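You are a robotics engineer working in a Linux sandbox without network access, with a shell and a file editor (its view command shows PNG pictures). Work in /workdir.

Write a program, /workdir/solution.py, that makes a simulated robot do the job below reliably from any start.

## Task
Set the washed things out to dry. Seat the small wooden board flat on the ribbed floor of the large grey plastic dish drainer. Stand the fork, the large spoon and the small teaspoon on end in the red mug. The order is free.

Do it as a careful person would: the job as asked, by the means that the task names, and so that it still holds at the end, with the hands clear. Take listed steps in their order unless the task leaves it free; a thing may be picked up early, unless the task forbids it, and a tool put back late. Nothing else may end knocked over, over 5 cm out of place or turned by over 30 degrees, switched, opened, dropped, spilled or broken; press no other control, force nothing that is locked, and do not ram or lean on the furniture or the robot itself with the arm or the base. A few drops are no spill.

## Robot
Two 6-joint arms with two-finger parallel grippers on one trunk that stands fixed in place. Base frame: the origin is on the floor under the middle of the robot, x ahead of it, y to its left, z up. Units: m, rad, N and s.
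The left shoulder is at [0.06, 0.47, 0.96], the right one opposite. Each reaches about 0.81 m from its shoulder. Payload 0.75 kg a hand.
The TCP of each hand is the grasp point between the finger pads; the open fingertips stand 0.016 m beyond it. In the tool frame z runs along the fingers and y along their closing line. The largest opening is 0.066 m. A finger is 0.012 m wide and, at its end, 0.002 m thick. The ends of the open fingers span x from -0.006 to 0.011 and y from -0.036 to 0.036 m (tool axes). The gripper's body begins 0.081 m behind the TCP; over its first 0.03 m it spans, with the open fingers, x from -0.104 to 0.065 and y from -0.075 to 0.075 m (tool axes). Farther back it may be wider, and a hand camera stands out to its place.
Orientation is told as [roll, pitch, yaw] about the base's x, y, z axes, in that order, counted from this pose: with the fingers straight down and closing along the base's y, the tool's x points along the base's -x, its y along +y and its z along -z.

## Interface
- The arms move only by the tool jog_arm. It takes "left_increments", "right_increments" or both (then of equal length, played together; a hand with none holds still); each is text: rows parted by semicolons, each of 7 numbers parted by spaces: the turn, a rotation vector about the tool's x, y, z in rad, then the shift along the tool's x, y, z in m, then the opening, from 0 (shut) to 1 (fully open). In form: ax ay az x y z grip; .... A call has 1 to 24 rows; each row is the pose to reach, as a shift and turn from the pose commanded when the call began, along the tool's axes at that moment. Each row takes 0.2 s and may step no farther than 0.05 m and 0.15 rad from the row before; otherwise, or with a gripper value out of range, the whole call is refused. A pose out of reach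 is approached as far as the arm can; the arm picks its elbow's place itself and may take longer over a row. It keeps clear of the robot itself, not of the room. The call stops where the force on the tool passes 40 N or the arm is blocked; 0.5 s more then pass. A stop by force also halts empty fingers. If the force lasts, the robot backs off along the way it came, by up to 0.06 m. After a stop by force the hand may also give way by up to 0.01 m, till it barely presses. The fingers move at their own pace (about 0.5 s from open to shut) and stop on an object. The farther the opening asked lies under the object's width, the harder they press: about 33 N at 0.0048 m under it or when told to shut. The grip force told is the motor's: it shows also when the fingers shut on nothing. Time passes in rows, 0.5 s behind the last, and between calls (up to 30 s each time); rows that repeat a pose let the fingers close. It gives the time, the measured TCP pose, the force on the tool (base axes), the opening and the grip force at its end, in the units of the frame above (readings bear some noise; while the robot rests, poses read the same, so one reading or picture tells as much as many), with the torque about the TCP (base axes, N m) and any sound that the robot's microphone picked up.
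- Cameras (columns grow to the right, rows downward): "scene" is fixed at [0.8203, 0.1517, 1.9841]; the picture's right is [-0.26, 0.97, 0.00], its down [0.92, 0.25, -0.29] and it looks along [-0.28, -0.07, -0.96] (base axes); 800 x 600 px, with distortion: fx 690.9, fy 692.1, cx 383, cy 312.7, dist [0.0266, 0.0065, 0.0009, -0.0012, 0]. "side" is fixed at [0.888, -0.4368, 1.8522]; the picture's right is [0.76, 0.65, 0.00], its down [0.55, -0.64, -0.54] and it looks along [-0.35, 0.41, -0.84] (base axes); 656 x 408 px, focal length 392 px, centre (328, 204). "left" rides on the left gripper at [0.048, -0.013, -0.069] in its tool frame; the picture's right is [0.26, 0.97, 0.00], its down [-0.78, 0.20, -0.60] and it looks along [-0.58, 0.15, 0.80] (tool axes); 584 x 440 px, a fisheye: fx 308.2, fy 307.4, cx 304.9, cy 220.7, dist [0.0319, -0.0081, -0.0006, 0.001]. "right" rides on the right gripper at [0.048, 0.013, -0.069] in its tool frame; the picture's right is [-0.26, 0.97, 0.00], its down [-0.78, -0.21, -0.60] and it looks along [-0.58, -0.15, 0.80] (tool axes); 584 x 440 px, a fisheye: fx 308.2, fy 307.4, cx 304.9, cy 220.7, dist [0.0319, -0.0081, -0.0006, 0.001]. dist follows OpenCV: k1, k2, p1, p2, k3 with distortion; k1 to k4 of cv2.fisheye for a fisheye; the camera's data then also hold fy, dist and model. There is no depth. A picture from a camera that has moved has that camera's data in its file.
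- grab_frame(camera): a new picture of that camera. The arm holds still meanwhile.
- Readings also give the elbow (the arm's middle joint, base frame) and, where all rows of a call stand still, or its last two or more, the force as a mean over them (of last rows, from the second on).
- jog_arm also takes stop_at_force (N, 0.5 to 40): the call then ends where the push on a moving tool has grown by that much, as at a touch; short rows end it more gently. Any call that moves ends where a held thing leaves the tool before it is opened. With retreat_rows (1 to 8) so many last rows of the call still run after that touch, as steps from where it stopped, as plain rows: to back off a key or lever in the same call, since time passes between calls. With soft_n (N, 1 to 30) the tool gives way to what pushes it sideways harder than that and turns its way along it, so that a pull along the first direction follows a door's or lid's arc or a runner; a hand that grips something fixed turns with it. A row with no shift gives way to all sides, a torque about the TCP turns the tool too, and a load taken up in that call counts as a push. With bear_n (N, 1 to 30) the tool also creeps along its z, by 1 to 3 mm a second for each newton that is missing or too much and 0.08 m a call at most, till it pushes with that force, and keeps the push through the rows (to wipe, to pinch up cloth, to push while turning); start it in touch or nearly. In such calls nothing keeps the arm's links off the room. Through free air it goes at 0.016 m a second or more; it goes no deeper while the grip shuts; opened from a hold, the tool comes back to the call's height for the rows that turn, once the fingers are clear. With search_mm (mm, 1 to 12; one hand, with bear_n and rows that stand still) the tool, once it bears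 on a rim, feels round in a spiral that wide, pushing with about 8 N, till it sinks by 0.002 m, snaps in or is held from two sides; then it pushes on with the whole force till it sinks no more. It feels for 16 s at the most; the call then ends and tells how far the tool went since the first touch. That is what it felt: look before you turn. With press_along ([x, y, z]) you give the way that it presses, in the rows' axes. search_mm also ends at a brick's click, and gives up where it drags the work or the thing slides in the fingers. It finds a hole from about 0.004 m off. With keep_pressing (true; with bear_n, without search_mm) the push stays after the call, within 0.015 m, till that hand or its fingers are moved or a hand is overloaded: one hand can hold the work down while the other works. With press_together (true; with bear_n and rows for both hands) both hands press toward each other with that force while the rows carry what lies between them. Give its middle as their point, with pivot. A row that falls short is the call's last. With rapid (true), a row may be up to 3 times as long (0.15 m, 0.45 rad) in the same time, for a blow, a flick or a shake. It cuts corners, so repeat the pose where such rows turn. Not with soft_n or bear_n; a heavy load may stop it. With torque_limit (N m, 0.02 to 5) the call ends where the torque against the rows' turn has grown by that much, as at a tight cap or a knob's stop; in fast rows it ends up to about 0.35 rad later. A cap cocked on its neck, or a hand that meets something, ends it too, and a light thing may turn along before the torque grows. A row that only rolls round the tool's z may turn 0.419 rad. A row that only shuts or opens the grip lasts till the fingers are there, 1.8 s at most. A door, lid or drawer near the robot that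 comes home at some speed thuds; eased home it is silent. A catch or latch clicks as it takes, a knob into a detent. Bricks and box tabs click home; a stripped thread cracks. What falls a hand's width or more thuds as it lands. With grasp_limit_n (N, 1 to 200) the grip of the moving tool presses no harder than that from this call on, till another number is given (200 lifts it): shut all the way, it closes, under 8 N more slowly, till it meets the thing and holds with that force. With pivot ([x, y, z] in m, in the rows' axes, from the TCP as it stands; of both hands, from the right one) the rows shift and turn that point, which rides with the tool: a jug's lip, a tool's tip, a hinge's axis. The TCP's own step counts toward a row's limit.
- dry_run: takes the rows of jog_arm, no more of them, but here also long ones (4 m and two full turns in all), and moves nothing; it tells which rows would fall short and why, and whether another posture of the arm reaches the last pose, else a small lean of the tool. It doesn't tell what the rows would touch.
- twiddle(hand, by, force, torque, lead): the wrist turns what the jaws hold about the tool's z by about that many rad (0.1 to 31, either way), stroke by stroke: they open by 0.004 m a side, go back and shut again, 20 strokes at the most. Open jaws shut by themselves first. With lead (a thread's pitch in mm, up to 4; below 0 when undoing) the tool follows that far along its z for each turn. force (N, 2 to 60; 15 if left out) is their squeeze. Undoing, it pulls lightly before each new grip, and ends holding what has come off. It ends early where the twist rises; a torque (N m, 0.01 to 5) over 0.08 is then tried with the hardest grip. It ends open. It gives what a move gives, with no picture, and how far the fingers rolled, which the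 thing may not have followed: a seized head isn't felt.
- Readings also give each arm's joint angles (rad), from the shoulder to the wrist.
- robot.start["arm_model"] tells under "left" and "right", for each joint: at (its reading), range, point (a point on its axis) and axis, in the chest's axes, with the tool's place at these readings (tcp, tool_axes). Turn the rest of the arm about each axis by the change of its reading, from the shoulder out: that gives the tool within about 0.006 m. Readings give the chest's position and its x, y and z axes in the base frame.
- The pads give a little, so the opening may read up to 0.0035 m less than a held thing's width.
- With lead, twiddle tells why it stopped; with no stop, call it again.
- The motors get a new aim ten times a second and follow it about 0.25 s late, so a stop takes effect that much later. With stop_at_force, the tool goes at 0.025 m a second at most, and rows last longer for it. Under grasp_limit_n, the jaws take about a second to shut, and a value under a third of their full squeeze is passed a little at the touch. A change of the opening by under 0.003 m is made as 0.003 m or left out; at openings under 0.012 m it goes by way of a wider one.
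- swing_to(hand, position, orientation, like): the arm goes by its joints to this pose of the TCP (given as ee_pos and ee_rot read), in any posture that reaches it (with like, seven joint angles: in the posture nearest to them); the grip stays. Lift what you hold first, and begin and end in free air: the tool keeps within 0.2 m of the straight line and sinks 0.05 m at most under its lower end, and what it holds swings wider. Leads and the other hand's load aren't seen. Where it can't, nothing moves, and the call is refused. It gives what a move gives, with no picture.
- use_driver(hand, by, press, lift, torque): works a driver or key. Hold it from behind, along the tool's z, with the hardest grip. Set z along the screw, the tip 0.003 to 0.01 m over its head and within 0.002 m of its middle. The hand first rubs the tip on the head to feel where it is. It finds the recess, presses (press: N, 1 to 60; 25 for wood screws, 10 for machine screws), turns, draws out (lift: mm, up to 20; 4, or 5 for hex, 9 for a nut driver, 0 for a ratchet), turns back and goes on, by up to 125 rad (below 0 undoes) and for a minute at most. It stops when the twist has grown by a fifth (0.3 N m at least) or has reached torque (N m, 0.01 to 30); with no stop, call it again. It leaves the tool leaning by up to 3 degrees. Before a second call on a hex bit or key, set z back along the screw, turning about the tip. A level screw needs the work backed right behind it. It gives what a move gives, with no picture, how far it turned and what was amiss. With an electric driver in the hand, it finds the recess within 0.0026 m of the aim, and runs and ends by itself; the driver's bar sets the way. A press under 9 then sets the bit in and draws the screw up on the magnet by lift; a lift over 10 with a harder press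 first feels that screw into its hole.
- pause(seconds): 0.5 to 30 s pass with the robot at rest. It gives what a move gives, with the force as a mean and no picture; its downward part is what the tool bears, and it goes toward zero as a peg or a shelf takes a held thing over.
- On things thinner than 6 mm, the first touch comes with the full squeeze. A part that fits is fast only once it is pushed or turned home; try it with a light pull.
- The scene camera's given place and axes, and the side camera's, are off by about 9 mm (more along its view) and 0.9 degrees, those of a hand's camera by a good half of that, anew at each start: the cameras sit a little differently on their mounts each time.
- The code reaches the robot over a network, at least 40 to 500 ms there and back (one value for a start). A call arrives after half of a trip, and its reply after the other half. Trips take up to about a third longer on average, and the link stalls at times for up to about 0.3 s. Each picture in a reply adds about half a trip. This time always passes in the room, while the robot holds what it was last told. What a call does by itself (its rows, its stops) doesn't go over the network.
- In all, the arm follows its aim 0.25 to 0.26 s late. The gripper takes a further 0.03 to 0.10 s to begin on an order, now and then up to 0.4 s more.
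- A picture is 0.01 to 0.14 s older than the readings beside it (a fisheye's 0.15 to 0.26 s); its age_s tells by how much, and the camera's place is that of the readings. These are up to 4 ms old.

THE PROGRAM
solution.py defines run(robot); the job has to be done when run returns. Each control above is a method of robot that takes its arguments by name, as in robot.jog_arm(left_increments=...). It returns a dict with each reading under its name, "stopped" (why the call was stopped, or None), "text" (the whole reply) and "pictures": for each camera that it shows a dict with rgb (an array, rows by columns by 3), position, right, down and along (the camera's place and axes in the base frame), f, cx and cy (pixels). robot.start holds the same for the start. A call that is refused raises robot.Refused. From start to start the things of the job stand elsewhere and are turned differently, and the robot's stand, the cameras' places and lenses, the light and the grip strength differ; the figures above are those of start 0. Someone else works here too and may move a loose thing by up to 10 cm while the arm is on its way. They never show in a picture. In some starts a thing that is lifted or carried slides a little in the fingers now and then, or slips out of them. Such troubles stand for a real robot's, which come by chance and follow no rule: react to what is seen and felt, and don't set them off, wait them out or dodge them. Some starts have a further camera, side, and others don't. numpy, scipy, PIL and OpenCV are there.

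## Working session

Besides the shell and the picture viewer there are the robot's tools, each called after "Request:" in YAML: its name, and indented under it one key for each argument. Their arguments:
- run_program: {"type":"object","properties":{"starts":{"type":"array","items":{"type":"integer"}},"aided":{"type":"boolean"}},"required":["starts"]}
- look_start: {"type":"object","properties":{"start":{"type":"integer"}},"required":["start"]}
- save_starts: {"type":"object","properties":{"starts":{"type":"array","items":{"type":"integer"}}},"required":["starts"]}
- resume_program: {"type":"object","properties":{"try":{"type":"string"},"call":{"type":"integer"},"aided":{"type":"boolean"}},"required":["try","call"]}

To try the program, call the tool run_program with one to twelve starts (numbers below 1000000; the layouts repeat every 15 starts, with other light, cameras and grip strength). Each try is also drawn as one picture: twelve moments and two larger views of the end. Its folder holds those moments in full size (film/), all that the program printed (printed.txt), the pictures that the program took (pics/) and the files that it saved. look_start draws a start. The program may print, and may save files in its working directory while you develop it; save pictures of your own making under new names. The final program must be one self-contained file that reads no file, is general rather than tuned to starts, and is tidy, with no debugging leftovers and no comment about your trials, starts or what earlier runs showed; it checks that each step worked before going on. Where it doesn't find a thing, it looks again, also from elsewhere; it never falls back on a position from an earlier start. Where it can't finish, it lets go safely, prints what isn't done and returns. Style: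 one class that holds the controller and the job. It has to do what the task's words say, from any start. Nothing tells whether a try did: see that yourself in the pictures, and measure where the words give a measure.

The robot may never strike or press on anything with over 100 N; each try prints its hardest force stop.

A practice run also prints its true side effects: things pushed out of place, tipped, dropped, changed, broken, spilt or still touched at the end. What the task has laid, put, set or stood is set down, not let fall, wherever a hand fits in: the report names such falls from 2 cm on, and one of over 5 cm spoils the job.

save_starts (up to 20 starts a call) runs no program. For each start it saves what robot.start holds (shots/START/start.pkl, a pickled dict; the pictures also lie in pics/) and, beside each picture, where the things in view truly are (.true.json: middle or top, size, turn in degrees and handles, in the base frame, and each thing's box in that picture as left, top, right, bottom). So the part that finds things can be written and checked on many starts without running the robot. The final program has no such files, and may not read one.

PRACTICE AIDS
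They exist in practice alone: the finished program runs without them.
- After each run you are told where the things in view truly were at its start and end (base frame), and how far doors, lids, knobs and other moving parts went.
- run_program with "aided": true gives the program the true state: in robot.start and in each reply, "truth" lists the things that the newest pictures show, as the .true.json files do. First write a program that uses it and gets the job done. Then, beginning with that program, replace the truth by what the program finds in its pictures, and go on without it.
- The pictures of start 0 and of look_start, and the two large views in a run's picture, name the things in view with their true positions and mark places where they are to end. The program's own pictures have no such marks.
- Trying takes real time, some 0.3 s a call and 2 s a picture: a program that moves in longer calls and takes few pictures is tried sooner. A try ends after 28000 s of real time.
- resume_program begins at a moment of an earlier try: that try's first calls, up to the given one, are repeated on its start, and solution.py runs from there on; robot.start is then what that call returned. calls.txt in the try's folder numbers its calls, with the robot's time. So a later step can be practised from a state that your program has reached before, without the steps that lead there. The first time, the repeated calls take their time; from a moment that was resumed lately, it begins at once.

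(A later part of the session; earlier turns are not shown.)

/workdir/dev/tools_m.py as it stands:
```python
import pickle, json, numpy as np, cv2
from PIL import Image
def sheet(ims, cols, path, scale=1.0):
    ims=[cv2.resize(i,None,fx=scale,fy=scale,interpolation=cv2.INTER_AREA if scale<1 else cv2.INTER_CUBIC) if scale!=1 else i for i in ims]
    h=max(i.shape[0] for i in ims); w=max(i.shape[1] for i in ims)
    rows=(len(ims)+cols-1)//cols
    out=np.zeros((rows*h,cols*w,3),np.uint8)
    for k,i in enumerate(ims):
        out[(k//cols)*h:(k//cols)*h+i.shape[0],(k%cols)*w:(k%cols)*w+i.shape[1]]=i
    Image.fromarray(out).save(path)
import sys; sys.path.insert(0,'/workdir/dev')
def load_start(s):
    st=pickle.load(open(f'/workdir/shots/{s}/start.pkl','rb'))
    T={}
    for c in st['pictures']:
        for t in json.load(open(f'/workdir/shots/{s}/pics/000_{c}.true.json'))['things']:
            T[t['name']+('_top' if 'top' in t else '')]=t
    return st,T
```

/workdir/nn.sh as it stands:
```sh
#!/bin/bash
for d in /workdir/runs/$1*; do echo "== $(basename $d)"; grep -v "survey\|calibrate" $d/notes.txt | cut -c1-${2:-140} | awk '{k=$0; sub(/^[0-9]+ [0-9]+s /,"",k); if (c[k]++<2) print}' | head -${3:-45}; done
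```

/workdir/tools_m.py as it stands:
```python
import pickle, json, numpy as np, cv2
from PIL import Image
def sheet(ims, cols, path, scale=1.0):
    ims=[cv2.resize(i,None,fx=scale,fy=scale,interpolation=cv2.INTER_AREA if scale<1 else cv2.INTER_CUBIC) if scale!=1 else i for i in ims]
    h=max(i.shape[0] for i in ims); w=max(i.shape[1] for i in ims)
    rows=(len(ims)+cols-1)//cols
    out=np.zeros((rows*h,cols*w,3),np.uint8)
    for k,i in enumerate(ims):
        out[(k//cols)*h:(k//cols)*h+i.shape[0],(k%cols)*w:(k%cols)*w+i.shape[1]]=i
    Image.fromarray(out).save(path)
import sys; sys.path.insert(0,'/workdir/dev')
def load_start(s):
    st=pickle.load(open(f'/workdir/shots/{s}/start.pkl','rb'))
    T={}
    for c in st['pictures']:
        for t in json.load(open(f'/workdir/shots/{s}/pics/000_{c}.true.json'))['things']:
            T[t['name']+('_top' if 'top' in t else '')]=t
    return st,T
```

```bash
cd /workdir; cat src/f_job*; cat dev/logged.py
```

```text
    # ---- Steps --------------------------------------------------------------------------------------------

    def confirm(self, camera, name, plan):
        """Looks at a thing just before it is touched, and moves the plan along to where it is seen."""
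        fit = self.find(name, self.look(camera), plan.pose)
        if fit is None:
            del self.things[name]
            raise Setback(f"the {name} isn't where it was")
        pose = self.things[name] = fit.pose
        if norm(pose[:2] - plan.pose[:2]) > 0.012 or abs(wrap(pose[2] - plan.pose[2])) > 0.12:
            raise Setback(f"the {name} has moved")
        plan.position, plan.axes = carried(plan.position, plan.axes, plan.pose, pose)
        plan.pose = pose

    def watch(self, name):
        """Makes sure that the mug or the drainer still stands where it did, and that the hand still holds its load."""
        view, pose, tolerance = self.look("scene"), self.things[name], 0.006
        fit = self.find(name, view, pose) or next(iter(self.sightings(name, view)), None)
        found = fit and fit.pose
        if fit is None and name == "mug":  # hidden by the right hand
            self.travel("left", self.viewpoint("left", np.r_[pose[:2], MUG_RIM], 0.32, 0.5))
            view = self.look("left")
            found, tolerance = self.find_mug_wall(view), 0.012
        if found is None:
            raise Setback(f"the {name} can't be seen")
        if norm(found[:2] - pose[:2]) > tolerance or name == "drainer" and abs(found[2] - pose[2]) > 0.04:
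            self.note_place(name, view, found)
            raise Setback(f"the {name} has moved")
        self.check_hold()

    def shut_on(self, hand, name, plan, points):
        self.grip(hand, 0.0)
        if not HELD_WIDTHS[0] < self.width(hand) < HELD_WIDTHS[1]:
            raise Setback(f"the fingers missed the {name}")
        self.load[hand], self.holding = points, Record(name=name, hand=hand, plan=plan, tries=0)
        del self.things[name]

    def check_hold(self):
        if self.width(self.holding.hand) < HELD_WIDTHS[0]:
            raise Setback(f"the {self.holding.name} slipped out")

    def let_go(self, hand, opening):
        self.load[hand] = self.holding = None
        self.grip(hand, opening)

    def back_out(self, hand):
        way_out, self.way_out[hand] = self.way_out[hand], None
        for position, axes in way_out or ():
            self.line(hand, position, axes, step=0.01)

    def take(self, name, grasp):
        """Picks a piece of cutlery up from the counter."""
        hand = grasp.hand
        self.travel(hand, grasp.hover)
        self.confirm(hand, name, grasp)
        self.way_out[hand] = [(grasp.position + hovering(grasp.axes), grasp.axes)]
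        self.settle(hand, grasp.position + 0.01 * UP, grasp.axes, GRASP_OPENING, step=0.012)
        self.confirm(hand, name, grasp)
        self.line(hand, grasp.position, grasp.axes, step=0.004)
        self.bear(hand, 3, np.zeros((7, 3)), [GRASP_OPENING] * 7)
        self.shut_on(hand, name, grasp, rod_points(grasp.rods))
        self.back_out(hand)
        self.check_hold()

    def put_down(self, place):
        """Lays the held piece of cutlery on the counter."""
        hand = self.holding.hand
        self.travel(hand, place.hover)
        self.way_out[hand] = [(place.position + hovering(place.axes), place.axes)]
        self.settle(hand, place.position + 0.008 * UP, place.axes, step=0.012)
        self.line(hand, place.position, place.axes, step=0.004)
        self.things[self.holding.name] = place.pose
        self.let_go(hand, GRASP_OPENING)
        self.back_out(hand)

    def draw(self, name, press):
        """Presses the shut fingers on a thing and slides it over the counter."""
        hand = press.hand
        self.travel(hand, press.hover)
        self.confirm(hand, name, press)
        self.way_out[hand] = [(press.position + hovering(press.axes), press.axes)]
        self.settle(hand, press.position + 0.012 * UP, press.axes, 0.5, step=0.012)
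        self.confirm(hand, name, press)
        self.settle(hand, press.position + 0.003 * UP, press.axes, 0.0, step=0.003)
        goal = self.pose(hand)[0] + press.shift
        for waiting in (8, 0, 0):
            rest = (goal - self.pose(hand)[0]) * [1, 1, 0]
            if norm(rest) > 0.003:
                shares = np.r_[np.zeros(waiting), np.linspace(0, 1, min(int(norm(rest) / 0.005), 13) + 2)[1:], 1]
                self.bear(hand, 8, np.outer(shares, rest), 0 * shares)
        self.things[name] = press.pose + press.shift
        self.way_out[hand] = [(self.pose(hand)[0] + 0.02 * UP, None), (press.position + press.shift + hovering(press.axes), press.axes)]
        self.back_out(hand)

    def lower(self, insertion):
        """Lowers the held piece to the mug's floor by steps, and dodges what it comes down on."""
        for dodge in (0.0, -0.007, 0.007, -0.013):
            goal = insertion.position + dodge * along(insertion.heading)
            height = self.pose("right")[0][2] - goal[2]
            if dodge:
                height += 0.008
                self.line("right", self.pose("right")[0] + 0.008 * UP, insertion.axes, step=0.004)
                self.line("right", goal + height * UP, insertion.axes, step=0.004)
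            for aim in np.linspace(height, 0, int(height / 0.016) + 2)[1:]:
                self.line("right", goal + aim * UP, insertion.axes, step=0.006)
                height = self.pose("right")[0][2] - goal[2]
                if height > aim + 0.006:
                    break
            if height < 0.015:
                return
        if height > 0.04:
            raise Setback(f"the {self.holding.name} doesn't go into the mug")

    def stand(self):
        """Stands the held piece of cutlery in the mug."""
        name = self.holding.name
        self.park("left")
        insertion = self.insertion(self.holding.plan)
        if insertion is None:
            raise Setback(f"there is no way into the mug with the {name}")
        self.travel("right", insertion.hover)
        self.settle("right", insertion.above, insertion.axes)
        self.watch("mug")
        self.way_out["right"] = [(insertion.above, insertion.axes)]
        self.standing[name] = insertion.resting
        self.lower(insertion)
        self.watch("mug")
        self.way_out["right"] = [(self.pose("right")[0] + leaving(insertion.axes), insertion.axes)]
        self.let_go("right", RELEASE_OPENING)
        self.back_out("right")

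    def pinch(self, pinch):
        """Takes the board by its faces where it juts out."""
        self.grip("left", PINCH_OPENING)
        self.travel("left", pinch.back)
        self.settle("left", pinch.position - 0.045 * pinch.axes[:, 2], pinch.axes)
        self.confirm("scene", "board", pinch)
        self.way_out["left"] = [(pinch.position - 0.05 * pinch.axes[:, 2], pinch.axes)]
        self.settle("left", pinch.position + 0.001 * UP, pinch.axes, step=0.008)
        self.confirm("scene", "board", pinch)
        self.shut_on("left", "board", pinch, (footprint("board", pinch.pose)[::4] - pinch.position) @ pinch.axes)
        self.way_out["left"] = [(pinch.position + way, pinch.axes) for way in (0.035 * UP, BOARD_LIFT)]
        self.back_out("left")
        self.check_hold()

    def lay(self):
        """Lays the held board on the drainer's ribs."""
        laying = self.laying(self.holding.plan)
        if laying is None:
            raise Setback("there is no way into the drainer")
        entry, near, down, low, back, out = laying.poses
        self.travel("left", laying.entry)
        self.watch("drainer")
        self.way_out["left"] = [entry]
        self.settle("left", *near, step=0.012)
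        self.watch("drainer")
        self.line("left", *down, step=0.004)
        self.way_out["left"] = [out]
        self.let_go("left", RELEASE_OPENING)
        self.line("left", *low, 1.0, step=0.006)
        self.line("left", *back, step=0.003)
        self.back_out("left")

    def give_back(self):
        """Returns the held thing to where it was taken, or as near to that as there is room."""
        name, plan = self.holding.name, self.holding.plan
        if name in CUTLERY:
            return self.put_down(self.plan_return(name, plan))
        self.travel("left", nearest("left", plan.position + BOARD_LIFT, plan.axes, plan.back))
        for height in (0.035, 0.0):
            self.settle("left", plan.position + height * UP, plan.axes, step=0.01)
        self.way_out["left"] = [(plan.position - 0.05 * plan.axes[:, 2], plan.axes)]
        self.things["board"] = plan.pose
        self.let_go("left", PINCH_OPENING)
        self.back_out("left")

    # ---- The job ------------------------------------------------------------------------------------------

    def advance_board(self):
        """Does the next step with the board, which is first drawn to the counter's edge; tells whether there was one."""
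        pose = self.things["board"]
        pinch = self.plan_board(pose) if pose[0] < self.edge + 0.07 else None
        if pinch is None or pinch.cost > 1.0 and pose[0] > self.edge + BOARD_INSET + 0.008 and self.tries["board"] < 4:
            press = self.plan_drawing()
            if press:
                self.draw("board", press)
                return True
        if pinch:
            self.pinch(pinch)
        return pinch is not None

    def advance_cutlery(self, name):
        """Does the next step with a piece of cutlery, which is first moved if it lies awkwardly; tells whether there was one."""
        grasp = self.plan_cutlery(name, self.things[name])
        cost = np.inf if grasp is None else grasp.total if len(self.shifted[name]) < 3 else 0.0
        for hand, limit in (("right", 2.2), ("left", 3.2)):
            turning = cost > limit and self.plan_turning(hand, name)
            if turning and turning.total < cost - 0.4:
                self.shifted[name].append(self.things[name])
                self.take(name, turning)
                return True
        sliding = cost > 3.2 and self.plan_sliding(name)
        if sliding and sliding.cost < cost - 0.4:
            self.shifted[name].append(self.things[name])
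            self.draw(name, sliding)
        elif grasp:
            self.take(name, grasp)
        return bool(sliding or grasp)

    def advance(self):
        """Does the next step with what lies on the counter; tells whether there was one."""
        waiting = ["board"] if {"board", "drainer"} <= self.things.keys() else []
        if "mug" in self.things:
            waiting += sorted(self.things.keys() & CUTLERY.keys(), key=lambda name: norm((self.things[name] - self.things["mug"])[:2]))
        for name in sorted(waiting, key=lambda name: self.tries[name] // 5):
            self.tries[name] += 1
            if self.tries[name] <= MOST_TRIES and (self.advance_board() if name == "board" else self.advance_cutlery(name)):
                return True
        return False

    def deliver(self):
        """Takes the held thing to its place, or back if that fails too often."""
        self.holding.tries += 1
        if self.holding.tries > 4:
            self.give_back()
        elif self.holding.name == "board":
            self.lay()
        elif self.holding.plan.place:
            self.put_down(self.holding.plan.place)
        else:
            self.stand()

    def work(self):
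        """Does the next step. With empty hands it first looks at everything anew, and so checks the last step."""
        if self.holding:
            return self.deliver()
        self.withdraw()
        self.survey()
        self.finished = not self.advance()

    def withdraw(self):
        """Puts back what is still held, and takes the open hands out of the way."""
        if self.holding:
            self.give_back()
        for hand in HANDS:
            self.park(hand)
            if self.opening[hand] < 1:
                self.grip(hand, 1.0)

    def recover(self):
        """Gets the hands out of tight places, and notes whether a held thing is gone."""
        if self.holding and self.width(self.holding.hand) < HELD_WIDTHS[0]:
            self.load[self.holding.hand] = self.holding = None
        if self.holding:
            self.standing.pop(self.holding.name, None)
        for hand in HANDS:
            if self.load[hand] is None and self.opening[hand] < RELEASE_OPENING:
                self.grip(hand, RELEASE_OPENING)
            self.back_out(hand)

    def attempt(self, step):
        """Does a step, beginning in free air; tells whether it went through."""
        try:
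            self.recover()
            step()
        except Setback as setback:
            print(f"Setback: {setback}")
            return False
        return True

    def run(self):
        if any(self.attempt(self.calibrate) for _ in range(3)):
            for _ in range(MOST_STEPS):
                if not self.finished:
                    self.attempt(self.work)
        undone = [] if any(self.attempt(self.withdraw) for _ in range(3)) else ["the hands aren't clear"]
        undone += [f"the {name} isn't known to stand in the mug" for name in CUTLERY if name not in self.standing]
        undone += ["the board isn't seen to lie flat in the drainer"] * (self.seated is None)
        print("Not done: " + "; ".join(undone) if undone else "The board lies in the drainer and the cutlery stands in the mug.")


def run(robot):
    DryingJob(robot).run()


import pickle, time
NAMES={'teaspoon':'teaspoon','dessert spoon':'large spoon','fork':'fork','mug':'mug','small board':'board','plastic dish drainer':'drainer'}
np.set_printoptions(precision=3,suppress=True,linewidth=220,legacy='1.25')
def pose_of(t):
    n=NAMES[t['name']]; a=np.radians(t['yaw']); x,y=t['centre'][:2]
    if n in CUTLERY or n=='drainer': a+=np.pi/2
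    if n=='mug': x-=0.0175*np.cos(a); y-=0.0175*np.sin(a)
    return n,np.array([x,y,wrap(a)])
class Dev(DryingJob):
    def __init__(s,robot):
        super().__init__(robot); s.log=[('start',{},robot.start,'')]; s.notes=[]; s.truth={}; s.tag=''; s.views=[]; s.eat(robot.start)
    def eat(s,o):
        for t in o.get('truth',[]):
            if t['name'] in NAMES and 'centre' in t: s.truth[NAMES[t['name']]]=t
            if t['name']=='plastic dish drainer' and 'top' in t:
                a=np.radians(t['yaw']+90); s.truth['drainer']=dict(t,centre=np.array(t['top'])+0.03*along(a))
    def note(s,*a): s.notes.append('%d %.0fs '%(len(s.log)-1,s.readings['t'])+' '.join(str(x) for x in a))
    def call(s,control,**k):
        o=super().call(control,**k); s.eat(o); s.log.append((control,k,{a:b for a,b in o.items() if a not in('pictures','text')},s.tag))
        pass
        return o
    def look(s,c):
        v=super().look(c); v.n=len(s.log)-1; v.tag=s.tag; v.truth=dict(s.truth); v.things=dict(s.things); v.standing=dict(s.standing); v.edge=s.edge
        v.tool={h:s.pose(h) for h in HANDS}; v.widths={h:s.width(h) for h in HANDS}; v.readings={a:b for a,b in s.readings.items() if a not in('pictures','text','truth')}; v.load=dict(s.load)
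        s.views.append(v); return v
    def find(s,name,view,near,level=COUNTER_Z):
        fit=super().find(name,view,near,level); ex=''
        if fit and name in s.truth: ex='true err %s'%((fit.pose-pose_of(s.truth[name])[1])[:2]*1000).round()
        if fit is None or norm((fit.pose-near)[:2])>.006 or fit.average<.55: s.note('   see',name,view.camera,None if fit is None else '%s a%.2f s%.0f'%(((fit.pose-near)*[1000,1000,57]).round(),fit.average,fit.support),ex)
        return fit
    def lower(s,i):
        s.probe(s.holding.name,'hover'); super().lower(i); h=s.pose('right')[0][2]-i.position[2]
        if abs(h)>.005: s.note('   lowered to %.3f'%h)
    def lay(s): super().lay(); s.probe('board','out')
    def stand(s): n=s.holding.name; super().stand(); s.probe(n,'left')
    def survey(s):
        super().survey()
        if s.truth:
            e={n:wrap((s.things[n]-pose_of(s.truth[n])[1])*[1,1,2 if n=='board' else 1])*[1000,1000,57] for n in s.things if n in s.truth}
            if not hasattr(s,'e0'): s.e0=1; s.note('   errs','edge %.4f'%s.edge,*['%s%s'%(n[:2],x.round().astype(int)) for n,x in e.items()])
            bad=[(n,x.round()) for n,x in e.items() if norm(x[:2])>20 or abs(x[2])>(8 if n!='mug' else 35)]
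            if bad: s.note('   BAD',bad)
        if s.missing(): s.note('   MISSING',s.missing())
    def probe(s,name,what):
        if not s.truth: return
        s.tag=name+' '+what
        for c in PICS.get(what,('scene',) if what in('hover','entry','left','out') else ()): s.look(c)
        if what not in('hover','entry','left','out'): return
        t=s.truth[name]; h='left' if name=='board' else 'right'; ex=''
        if s.load[h] is not None:
            p,A=s.pose(h); g=s.holding.plan
            if name=='board': c=p+A@((np.r_[g.pose[:2],.904]-g.position)@g.axes); ex='dev %s'%((np.array(t['centre'])-c)@A*1000).round()
            else:
                w=placed(p,A,g.rods[0]); d=w[1]-w[0]; ex='dev %s low %.3f tilt %.0f'%(((np.array(t['centre'])-w.mean(0))@A*1000).round(),w[0,2],np.degrees(np.arcsin(d[2]/norm(d))))
        s.note('  ',name,what,t['centre'],t.get('tilt'),t.get('foot_top_z',[0])[0],ex,s.readings[h+'_contact_force'][2])
def traced(name):
    f=getattr(Dev,name)
    def g(s,*a,**k):
        s.tag=name+' '+' '.join(x for x in a if isinstance(x,str)); s.note(s.tag,*[getattr(x,'hand','')[:1]+str(np.round(getattr(x,'hold',getattr(x,'shift',[])),2).tolist()) for x in a if isinstance(x,Record)])
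        try: return f(s,*a,**k)
        finally: pass
    setattr(Dev,name,g)
PICS={}
def run(robot):
    for n in ('take','put_down','draw','stand','pinch','lay','survey','calibrate','give_back'): traced(n)
    j=Dev(robot); globals()['print']=j.note; t=time.process_time()
    try: j.run()
    finally:
        j.note('END cpu %.0f'%(time.process_time()-t),j.errors[1,:]*57.3,j.errors[3]*57.3)
        open('notes.txt','w').write('\n'.join(j.notes)+'\n')
        for v in j.views: v.rgb=cv2.imencode('.png',v.rgb)[1]; v.free=None
        pickle.dump(dict(log=[(a,b,{k:v for k,v in c.items() if k!='pictures'},d) for a,b,c,d in j.log],views=j.views,errors=j.errors),open('log.pkl','wb'))
```

Request:
run_program:
  starts: [30,31,33]
  aided: false

```text
start 30: the program ran to its end; ended at 325 s after 197 calls; force stops 0; side effects: none; picture: runs/024_start30/film.png
truly, at the start (base frame, m): small board middle [0.521, 0.016, 0.904], turned 6.0 degrees; plastic dish drainer top [0.702, 0.315, 0.92], turned -96.0 degrees; teaspoon middle [0.51, -0.32, 0.904], turned -90.0 degrees; mug top [0.545, -0.21, 0.905], turned -109.0 degrees; fork middle [0.519, -0.438, 0.904], turned 92.0 degrees; dessert spoon middle [0.555, -0.104, 0.904], turned -78.0 degrees; mug middle [0.539, -0.226, 0.946], turned -109.0 degrees; dishwasher power button middle [0.404, -0.225, 0.776], slid to -0.0 (shut 0.0, open 0.003); dishwasher programme dial middle [0.414, 0.02, 0.772], turned to -0.0 degrees (shut 0.0, open 120.0); dishwasher start button middle [0.407, -0.18, 0.753], slid to -0.0 (shut 0.0, open 0.003); dishwasher half load button middle [0.409, -0.142, 0.753], slid to -0.0 (shut 0.0, open 0.003); dishwasher cancel button middle [0.412, -0.105, 0.753],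 slid to -0.0 (shut 0.0, open 0.003)
truly, at the end (base frame, m): small board middle [0.732, 0.313, 0.924], turned -6.0 degrees; plastic dish drainer top [0.702, 0.315, 0.92], turned -96.0 degrees; teaspoon middle [0.546, -0.205, 0.972], turned 129.0 degrees; mug top [0.545, -0.21, 0.905], turned -109.0 degrees; fork middle [0.533, -0.24, 1.002], turned 158.0 degrees; dessert spoon middle [0.572, -0.204, 0.997], turned 106.0 degrees; mixer bottle middle [0.237, -0.786, 1.056], turned -140.0 degrees; sports bottle middle [0.08, -0.76, 1.001], turned -170.0 degrees; mixer bottle cap middle [0.347, -0.838, 1.208], turned -152.0 degrees; mixer bottle middle [0.347, -0.838, 1.056], turned -152.0 degrees; mixer bottle middle [0.11, -0.87, 1.056], turned -160.0 degrees; sports bottle cap middle [0.487, -0.821, 1.106], turned -145.0 degrees
truly, parts that move: dishwasher power button slides from 0 (shut) to 3 (open) mm: -0 at the start, -0 to -0 on the way, -0 at the end; dishwasher programme dial turns from 0 (shut) to 120 (open) degrees: -0 at the start, -0 to -0 on the way, -0 at the end; dishwasher start button slides from 0 (shut) to 3 (open) mm: -0 at the start, -0 to -0 on the way, -0 at the end; dishwasher half load button slides from 0 (shut) to 3 (open) mm: -0 at the start, -0 to -0 on the way, -0 at the end; dishwasher cancel button slides from 0 (shut) to 3 (open) mm: -0 at the start, -0 to -0 on the way, -0 at the end; dishwasher door turns from 0 (shut) to 88 (open) degrees: -0 at the start, -0 to -0 on the way, -0 at the end

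start 31: the program ran to its end; ended at 390 s after 201 calls; force stops 0; side effects: none; picture: runs/024_start31/film.png
truly, at the start (base frame, m): small board middle [0.538, 0.039, 0.904], turned 160.0 degrees; plastic dish drainer top [0.702, 0.315, 0.92], turned -96.0 degrees; teaspoon middle [0.561, -0.303, 0.904], turned 77.0 degrees; mug top [0.522, -0.192, 0.905], turned -166.0 degrees; fork middle [0.544, -0.424, 0.904], turned -118.0 degrees; dessert spoon middle [0.52, -0.1, 0.904], turned -90.0 degrees; mug middle [0.505, -0.196, 0.946], turned -166.0 degrees; dishwasher power button middle [0.404, -0.225, 0.776], slid to -0.0 (shut 0.0, open 0.003); dishwasher programme dial middle [0.414, 0.02, 0.772], turned to -0.0 degrees (shut 0.0, open 120.0); dishwasher start button middle [0.407, -0.18, 0.753], slid to -0.0 (shut 0.0, open 0.003); dishwasher half load button middle [0.409, -0.142, 0.753], slid to -0.0 (shut 0.0, open 0.003); dishwasher cancel button middle [0.412, -0.105, 0.753], slid to -0.0 (shut 0.0, open 0.003)
truly, at the end (base frame, m): small board middle [0.728, 0.315, 0.924], turned 174.0 degrees; plastic dish drainer top [0.702, 0.315, 0.92], turned -96.0 degrees; teaspoon middle [0.532, -0.174, 0.969], turned 123.0 degrees; mug top [0.522, -0.192, 0.905], turned -166.0 degrees; fork middle [0.507, -0.22, 1.002], turned 153.0 degrees; dessert spoon middle [0.55, -0.183, 0.996], turned 108.0 degrees; mixer bottle middle [0.237, -0.786, 1.056], turned -140.0 degrees; sports bottle middle [0.08, -0.76, 1.001], turned -170.0 degrees; mixer bottle cap middle [0.347, -0.838, 1.208], turned -152.0 degrees; mixer bottle middle [0.347, -0.838, 1.056], turned -152.0 degrees; mixer bottle middle [0.11, -0.87, 1.056],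 turned -160.0 degrees; sports bottle cap middle [0.487, -0.821, 1.106], turned -145.0 degrees; sports bottle cap middle [0.547, -0.785, 1.106], turned 150.0 degrees; mug middle [0.505, -0.196, 0.946], turned -166.0 degrees
truly, parts that move: dishwasher power button slides from 0 (shut) to 3 (open) mm: -0 at the start, -0 to -0 on the way, -0 at the end; dishwasher programme dial turns from 0 (shut) to 120 (open) degrees: -0 at the start, -0 to -0 on the way, -0 at the end; dishwasher start button slides from 0 (shut) to 3 (open) mm: -0 at the start, -0 to -0 on the way, -0 at the end; dishwasher half load button slides from 0 (shut) to 3 (open) mm: -0 at the start, -0 to -0 on the way, -0 at the end; dishwasher cancel button slides from 0 (shut) to 3 (open) mm: -0 at the start, -0 to -0 on the way, -0 at the end

start 33: the program ran to its end; ended at 418 s after 232 calls; force stops 0; side effects: none; picture: runs/024_start33/film.png
truly, at the start (base frame, m): small board middle [0.557, 0.042, 0.904], turned 71.0 degrees; plastic dish drainer top [0.702, 0.315, 0.92], turned -96.0 degrees; teaspoon middle [0.618, -0.287, 0.904], turned -94.0 degrees; mug top [0.489, -0.183, 0.905], turned 5.0 degrees; fork middle [0.565, -0.463, 0.904], turned -137.0 degrees; dessert spoon middle [0.538, -0.091, 0.904], turned -82.0 degrees; mug middle [0.506, -0.181, 0.946], turned 5.0 degrees; dishwasher power button middle [0.404, -0.225, 0.776], slid to -0.0 (shut 0.0, open 0.003); dishwasher start button middle [0.407, -0.18, 0.753], slid to -0.0 (shut 0.0, open 0.003); dishwasher half load button middle [0.409, -0.142, 0.753], slid to -0.0 (shut 0.0, open 0.003); dishwasher cancel button middle [0.412, -0.105, 0.753], slid to -0.0 (shut 0.0, open 0.003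)
truly, at the end (base frame, m): small board middle [0.722, 0.316, 0.924], turned 84.0 degrees; plastic dish drainer top [0.702, 0.315, 0.92], turned -96.0 degrees; teaspoon middle [0.506, -0.168, 0.971], turned 123.0 degrees; mug top [0.489, -0.183, 0.905], turned 5.0 degrees; fork middle [0.468, -0.207, 1.002], turned 138.0 degrees; dessert spoon middle [0.504, -0.168, 0.994], turned 136.0 degrees; mixer bottle middle [0.237, -0.786, 1.056], turned -140.0 degrees; sports bottle middle [0.08, -0.76, 1.001], turned -170.0 degrees; mixer bottle middle [0.347, -0.838, 1.056], turned -152.0 degrees; drink bottle cap middle [0.427, -0.858, 1.127], turned -150.0 degrees; sports bottle cap middle [0.487, -0.821, 1.106], turned -145.0 degrees; mixer bottle middle [0.11, -0.87, 1.056], turned -160.0 degrees; sports bottle cap middle [0.547, -0.785, 1.106], turned 150.0 degrees; mug middle [0.506, -0.181, 0.946], turned 5.0 degrees
truly, parts that move: dishwasher power button slides from 0 (shut) to 3 (open) mm: -0 at the start, -0 to -0 on the way, -0 at the end; dishwasher start button slides from 0 (shut) to 3 (open) mm: -0 at the start, -0 to -0 on the way, -0 at the end; dishwasher half load button slides from 0 (shut) to 3 (open) mm: -0 at the start, -0 to -0 on the way, -0 at the end; dishwasher cancel button slides from 0 (shut) to 3 (open) mm: -0 at the start, -0 to -0 on the way, -0 at the end; dishwasher programme dial turns from 0 (shut) to 120 (open) degrees: -0 at the start, -0 to -0 on the way, -0 at the end; dishwasher door turns from 0 (shut) to 88 (open) degrees: -0 at the start, -0 to -0 on the way, -0 at the end
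```

```bash
cd /workdir; ./nn.sh 024 160 50
```

```text
== 024_start30
50 70s draw board l[-0.04, 0.0, 0.0]
67 106s pinch  [0.0, 0.0, 1.57]
78 128s lay 
93 160s take large spoon r[1.0, 0.13, 0.6, 0.0]
105 177s stand 
122 205s take teaspoon r[1.0, 0.12, 0.1, 0.0]
133 224s stand 
151 251s take fork r[1.0, 0.12, 0.1, 3.14]
164 274s Setback: stopped in row 7 (right hand): the held thing left the tool; the commanded pose is now the measured one
168 278s take fork r[1.0, 0.12, 0.1, 3.14]
197 325s The board lies in the drainer and the cutlery stands in the mug.
197 325s END cpu 64 [ 0.235  0.01  -0.044  0.723 -0.321  2.86 ] [ 1.108 -0.085  0.176 -1.701  1.379  3.694]
== 024_start31
51 83s draw board l[-0.06, 0.0, 0.0]
70 127s pinch  [0.0, 0.0, 1.57]
80 151s lay 
95 185s take large spoon r[1.0, 0.12, 0.6, 0.0]
107 205s stand 
124 235s take teaspoon r[1.0, 0.12, -0.2, 0.0]
135 263s put_down  []
144 283s take teaspoon r[1.0, 0.12, 0.1, 0.0]
156 306s stand 
173 337s take fork r[1.0, 0.12, 0.2, 0.0]
201 390s The board lies in the drainer and the cutlery stands in the mug.
201 390s END cpu 70 [ 0.604  0.464 -0.846 -0.432 -0.22   2.464] [-0.215  0.454 -0.747  2.23   2.333  0.018]
== 024_start33
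51 78s draw board l[-0.07, 0.0, 0.0]
70 119s pinch  [3.0, 0.0, 1.57]
80 142s lay 
95 176s take large spoon r[1.0, 0.17, 0.8, 0.0]
107 197s put_down  []
115 213s take teaspoon r[1.0, 0.12, 0.0, 0.0]
126 234s stand 
143 262s take large spoon r[1.0, 0.12, 0.2, 0.0]
155 284s stand 
171 310s take fork r[1.0, 0.12, 0.2, 0.0]
183 333s Setback: stopped in row 4 (right hand): the held thing left the tool; the commanded pose is now the measured one
187 338s take fork r[1.0, 0.12, 0.2, 0.0]
199 362s Setback: stopped in row 7 (right hand): the held thing left the tool; the commanded pose is now the measured one
203 366s take fork r[1.0, 0.12, 0.0, 0.0]
232 418s The board lies in the drainer and the cutlery stands in the mug.
232 418s END cpu 80 [-1.417 -0.003 -0.095  3.971  1.466 -0.39 ] [ 0.783 -0.08   0.02  -1.976  1.083  2.312]
```

View /workdir/runs/024_start33/film.png

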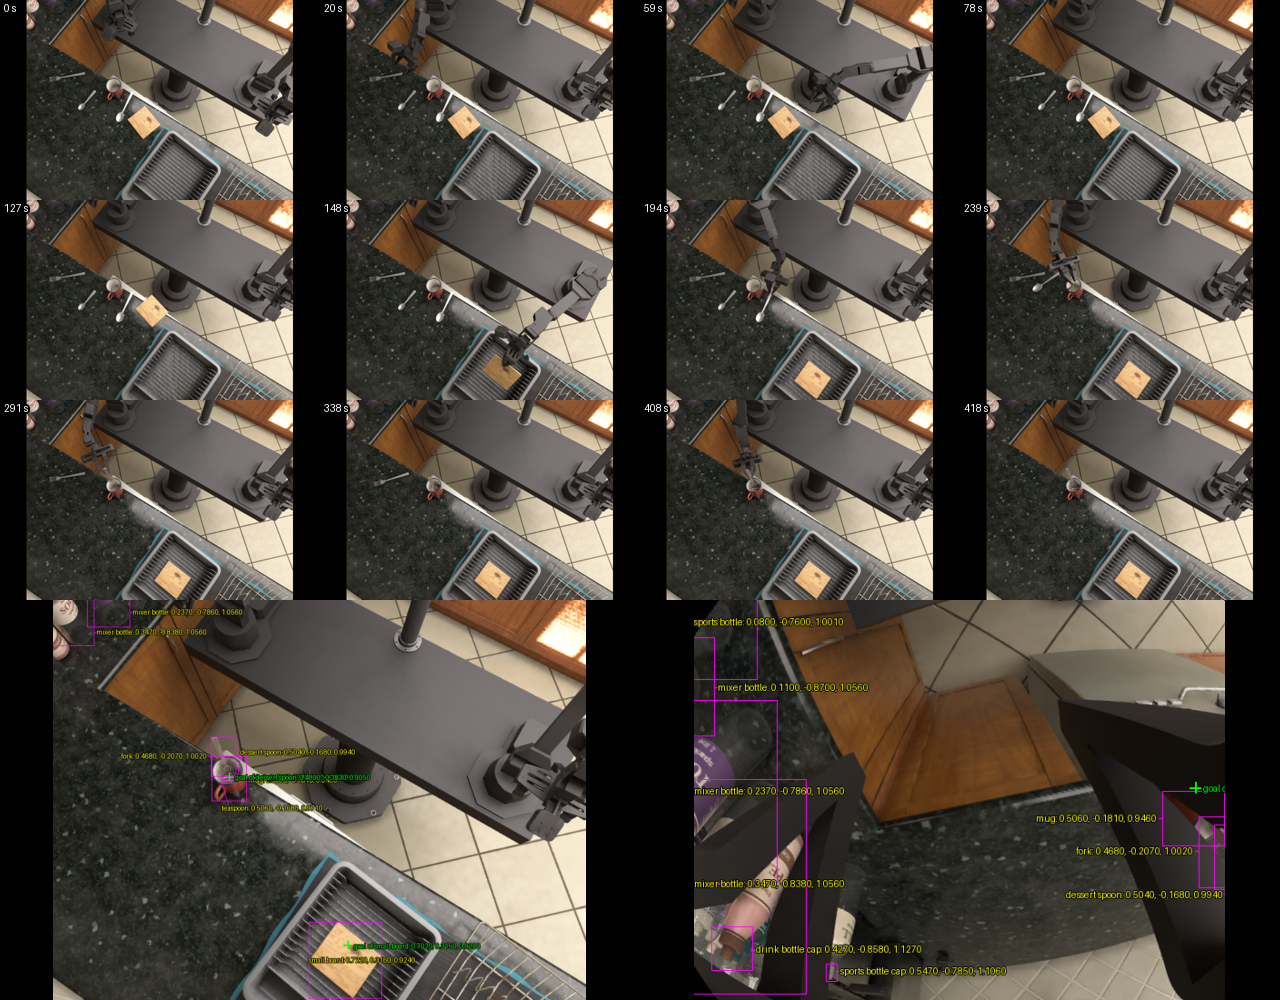

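```bash
cd /workdir; export PYTHONPATH=$PYTHONPATH:/workdir; cat > /tmp/sl.py <<'E'
import pickle,sys,numpy as np
np.set_printoptions(precision=3,suppress=True,linewidth=200)
import tools_m
from off import *
d=sys.argv[1]; a,b=int(sys.argv[2]),int(sys.argv[3])
L=pickle.load(open(f'runs/{d}/log.pkl','rb'))['log']
for k in range(a,b):
    c,kw,o,tag=L[k]
    if c=='grab_frame': print(k,'pic',kw); continue
    h='left' if len(sys.argv)>4 else 'right'
    print(k,c,'%.0f'%o['t'],np.array(o[h+'_ee_pos']),'w %.4f'%o[h+'_width'],'g %.0f'%o[h+'_gripper_force'],np.array(o[h+'_contact_force']),(o['stopped'] or '')[:60], o.get('sound',''))
E
python /tmp/sl.py 024_start30 151 180; echo; python /tmp/sl.py 024_start33 171 215; cat runs/024_start33/printed.txt | tail -5
```

```text
151 pic {'camera': 'scene'}
152 swing_to 260 [ 0.547 -0.437  0.972] w 0.0658 g 0 [-20.6  -2.4  -4.2]  
153 pause 261 [ 0.548 -0.437  0.972] w 0.0658 g 0 [-19.6  -1.8  -2.9]  
154 pic {'camera': 'right'}
155 jog_arm 262 [ 0.543 -0.436  0.924] w 0.0329 g 0 [5.7 0.1 5.9]  
156 jog_arm 263 [ 0.543 -0.435  0.923] w 0.0329 g 0 [-19.3  -1.   -2.5]  
157 jog_arm 264 [ 0.545 -0.437  0.927] w 0.0329 g 0 [-22.1  -0.9  -3.7]  
158 pause 266 [ 0.545 -0.438  0.927] w 0.0329 g 0 [-19.6  -1.3  -2.6]  
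159 pic {'camera': 'right'}
160 jog_arm 267 [ 0.545 -0.438  0.917] w 0.0329 g 0 [4.7 1.2 6.5]  
161 jog_arm 269 [ 0.546 -0.438  0.916] w 0.0328 g 0 [2.5 0.6 5.7]  
162 jog_arm 270 [ 0.544 -0.439  0.916] w 0.0127 g 33 [-14.7  -1.3  -0.4]  
163 swing_to 271 [ 0.544 -0.439  0.916] w 0.0127 g 33 [-9.4 -0.2 -3.5]  
164 jog_arm 274 [ 0.547 -0.438  0.969] w 0.0000 g 26 [ 9.1 -0.3  3.1] stopped in row 7 (right hand): the held thing left the tool; 
165 jog_arm 275 [ 0.547 -0.438  0.969] w 0.0260 g 0 [ 8.3 -0.4  3.9]  
166 swing_to 277 [ 0.235 -0.474  1.144] w 0.0260 g 0 [8.  1.6 6.2]  
167 jog_arm 278 [ 0.234 -0.474  1.144] w 0.0659 g 0 [ 7.8 -2.   7. ]  
168 pic {'camera': 'scene'}
169 swing_to 287 [ 0.554 -0.439  0.972] w 0.0659 g 0 [-21.6  -1.6  -3.8]  
170 pause 288 [ 0.554 -0.438  0.972] w 0.0659 g 0 [-20.   -1.4  -4.1]  
171 pic {'camera': 'right'}
172 jog_arm 290 [ 0.55  -0.437  0.927] w 0.0330 g 0 [4.7 0.6 6.2]  
173 pause 290 [ 0.55  -0.437  0.927] w 0.0330 g 0 [ 3.7 -0.2  5.8]  
174 pic {'camera': 'right'}
175 jog_arm 292 [ 0.55  -0.438  0.916] w 0.0329 g 0 [ 6.7 -0.9  9.7]  
176 jog_arm 294 [ 0.55  -0.438  0.916] w 0.0329 g 0 [ 5.3 -0.7 10.8]  
177 jog_arm 295 [ 0.551 -0.437  0.916] w 0.0127 g 33 [ 6.7 -0.2 11.5]  
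178 swing_to 296 [ 0.551 -0.437  0.916] w 0.0127 g 33 [ 2.4 -0.9  1.2]  
179 jog_arm 298 [ 0.552 -0.438  0.965] w 0.0127 g 34 [-1.8 -0.1 -8.8]  

171 pic {'camera': 'scene'}
172 swing_to 318 [ 0.549 -0.442  0.977] w 0.0659 g 0 [-17.6  -3.   -2.4]  
173 pause 320 [ 0.55  -0.442  0.977] w 0.0659 g 0 [-11.7  -2.8  -1.6]  
174 pic {'camera': 'right'}
175 jog_arm 322 [ 0.552 -0.44   0.932] w 0.0330 g 0 [2.  0.9 5.8]  
176 pause 323 [ 0.551 -0.441  0.931] w 0.0330 g 0 [2.8 0.8 5.9]  
177 pic {'camera': 'right'}
178 jog_arm 325 [ 0.552 -0.441  0.921] w 0.0330 g 0 [1.6 1.4 6.5]  
179 jog_arm 327 [ 0.552 -0.441  0.92 ] w 0.0330 g 0 [2.  1.2 9.4]  
180 jog_arm 328 [ 0.552 -0.443  0.92 ] w 0.0128 g 32 [-5.2  0.6  5.1]  
181 swing_to 329 [ 0.552 -0.443  0.92 ] w 0.0128 g 32 [-4.7  0.2 -2.5]  
182 jog_arm 332 [ 0.546 -0.441  0.973] w 0.0128 g 32 [ 0.2 -0.5 -9. ]  
183 jog_arm 333 [ 0.539 -0.44   1.053] w 0.0000 g 24 [-9.1 -0.6 -2.3] stopped in row 4 (right hand): the held thing left the tool; 
184 jog_arm 335 [ 0.539 -0.44   1.052] w 0.0259 g 0 [-5.  -0.6  0.9]  
185 swing_to 336 [ 0.242 -0.478  1.144] w 0.0259 g 0 [9.5 2.2 8. ]  
186 jog_arm 338 [ 0.239 -0.478  1.143] w 0.0659 g 0 [6.4 1.1 7.6]  
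187 pic {'camera': 'scene'}
188 swing_to 347 [ 0.545 -0.415  0.977] w 0.0659 g 0 [-16.9  -4.1  -2.4]  
189 pause 348 [ 0.546 -0.415  0.977] w 0.0659 g 0 [-15.1  -3.7  -2.3]  
190 pic {'camera': 'right'}
191 jog_arm 350 [ 0.548 -0.414  0.932] w 0.0330 g 0 [2.4 1.8 6.6]  
192 jog_arm 351 [ 0.548 -0.417  0.93 ] w 0.0330 g 0 [-0.4  1.4  4.1]  
193 pause 352 [ 0.548 -0.417  0.929] w 0.0330 g 0 [-1.   1.   4.7]  
194 pic {'camera': 'right'}
195 jog_arm 354 [ 0.548 -0.417  0.921] w 0.0330 g 0 [2.5 0.5 6.6]  
196 jog_arm 356 [ 0.548 -0.417  0.92 ] w 0.0333 g 0 [-1.7 -0.4  6.9]  
197 jog_arm 358 [ 0.548 -0.418  0.92 ] w 0.0128 g 32 [ 4.8  0.  10. ]  
198 swing_to 359 [ 0.548 -0.418  0.92 ] w 0.0128 g 32 [-2.2 -0.8 -0.4]  
199 jog_arm 362 [ 0.544 -0.414  0.972] w 0.0000 g 24 [10.   2.3  4.6] stopped in row 7 (right hand): the held thing left the tool; 
200 jog_arm 363 [ 0.544 -0.414  0.972] w 0.0259 g 0 [-1.7 -0.8 -0.7]  
201 swing_to 365 [ 0.242 -0.478  1.144] w 0.0259 g 0 [9.5 1.8 8.2]  
202 jog_arm 366 [ 0.24  -0.478  1.144] w 0.0659 g 0 [8.4 2.6 8.3]  
203 pic {'camera': 'scene'}
204 swing_to 376 [ 0.537 -0.419  0.973] w 0.0659 g 0 [-18.4  -3.4  -4.5]  
205 pause 377 [ 0.538 -0.418  0.973] w 0.0659 g 0 [-17.2  -2.7  -3.2]  
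206 pic {'camera': 'right'}
207 jog_arm 379 [ 0.535 -0.417  0.927] w 0.0330 g 0 [-6.3 -1.2  2.4]  
208 pause 380 [ 0.535 -0.416  0.925] w 0.0330 g 0 [-8.8 -2.2  0.9]  
209 pic {'camera': 'right'}
210 jog_arm 382 [ 0.535 -0.416  0.918] w 0.0330 g 0 [3.7 0.6 5.4]  
211 jog_arm 384 [ 0.535 -0.416  0.916] w 0.0330 g 0 [1.5 0.  5.2]  
212 jog_arm 385 [ 0.534 -0.416  0.916] w 0.0128 g 32 [ 0.6 -1.6  5.5]  
213 swing_to 386 [ 0.534 -0.416  0.917] w 0.0128 g 32 [-8.2 -0.1 -3.5]  
214 jog_arm 388 [ 0.534 -0.418  0.968] w 0.0128 g 32 [ 0.4  0.7 -9.8]  
```

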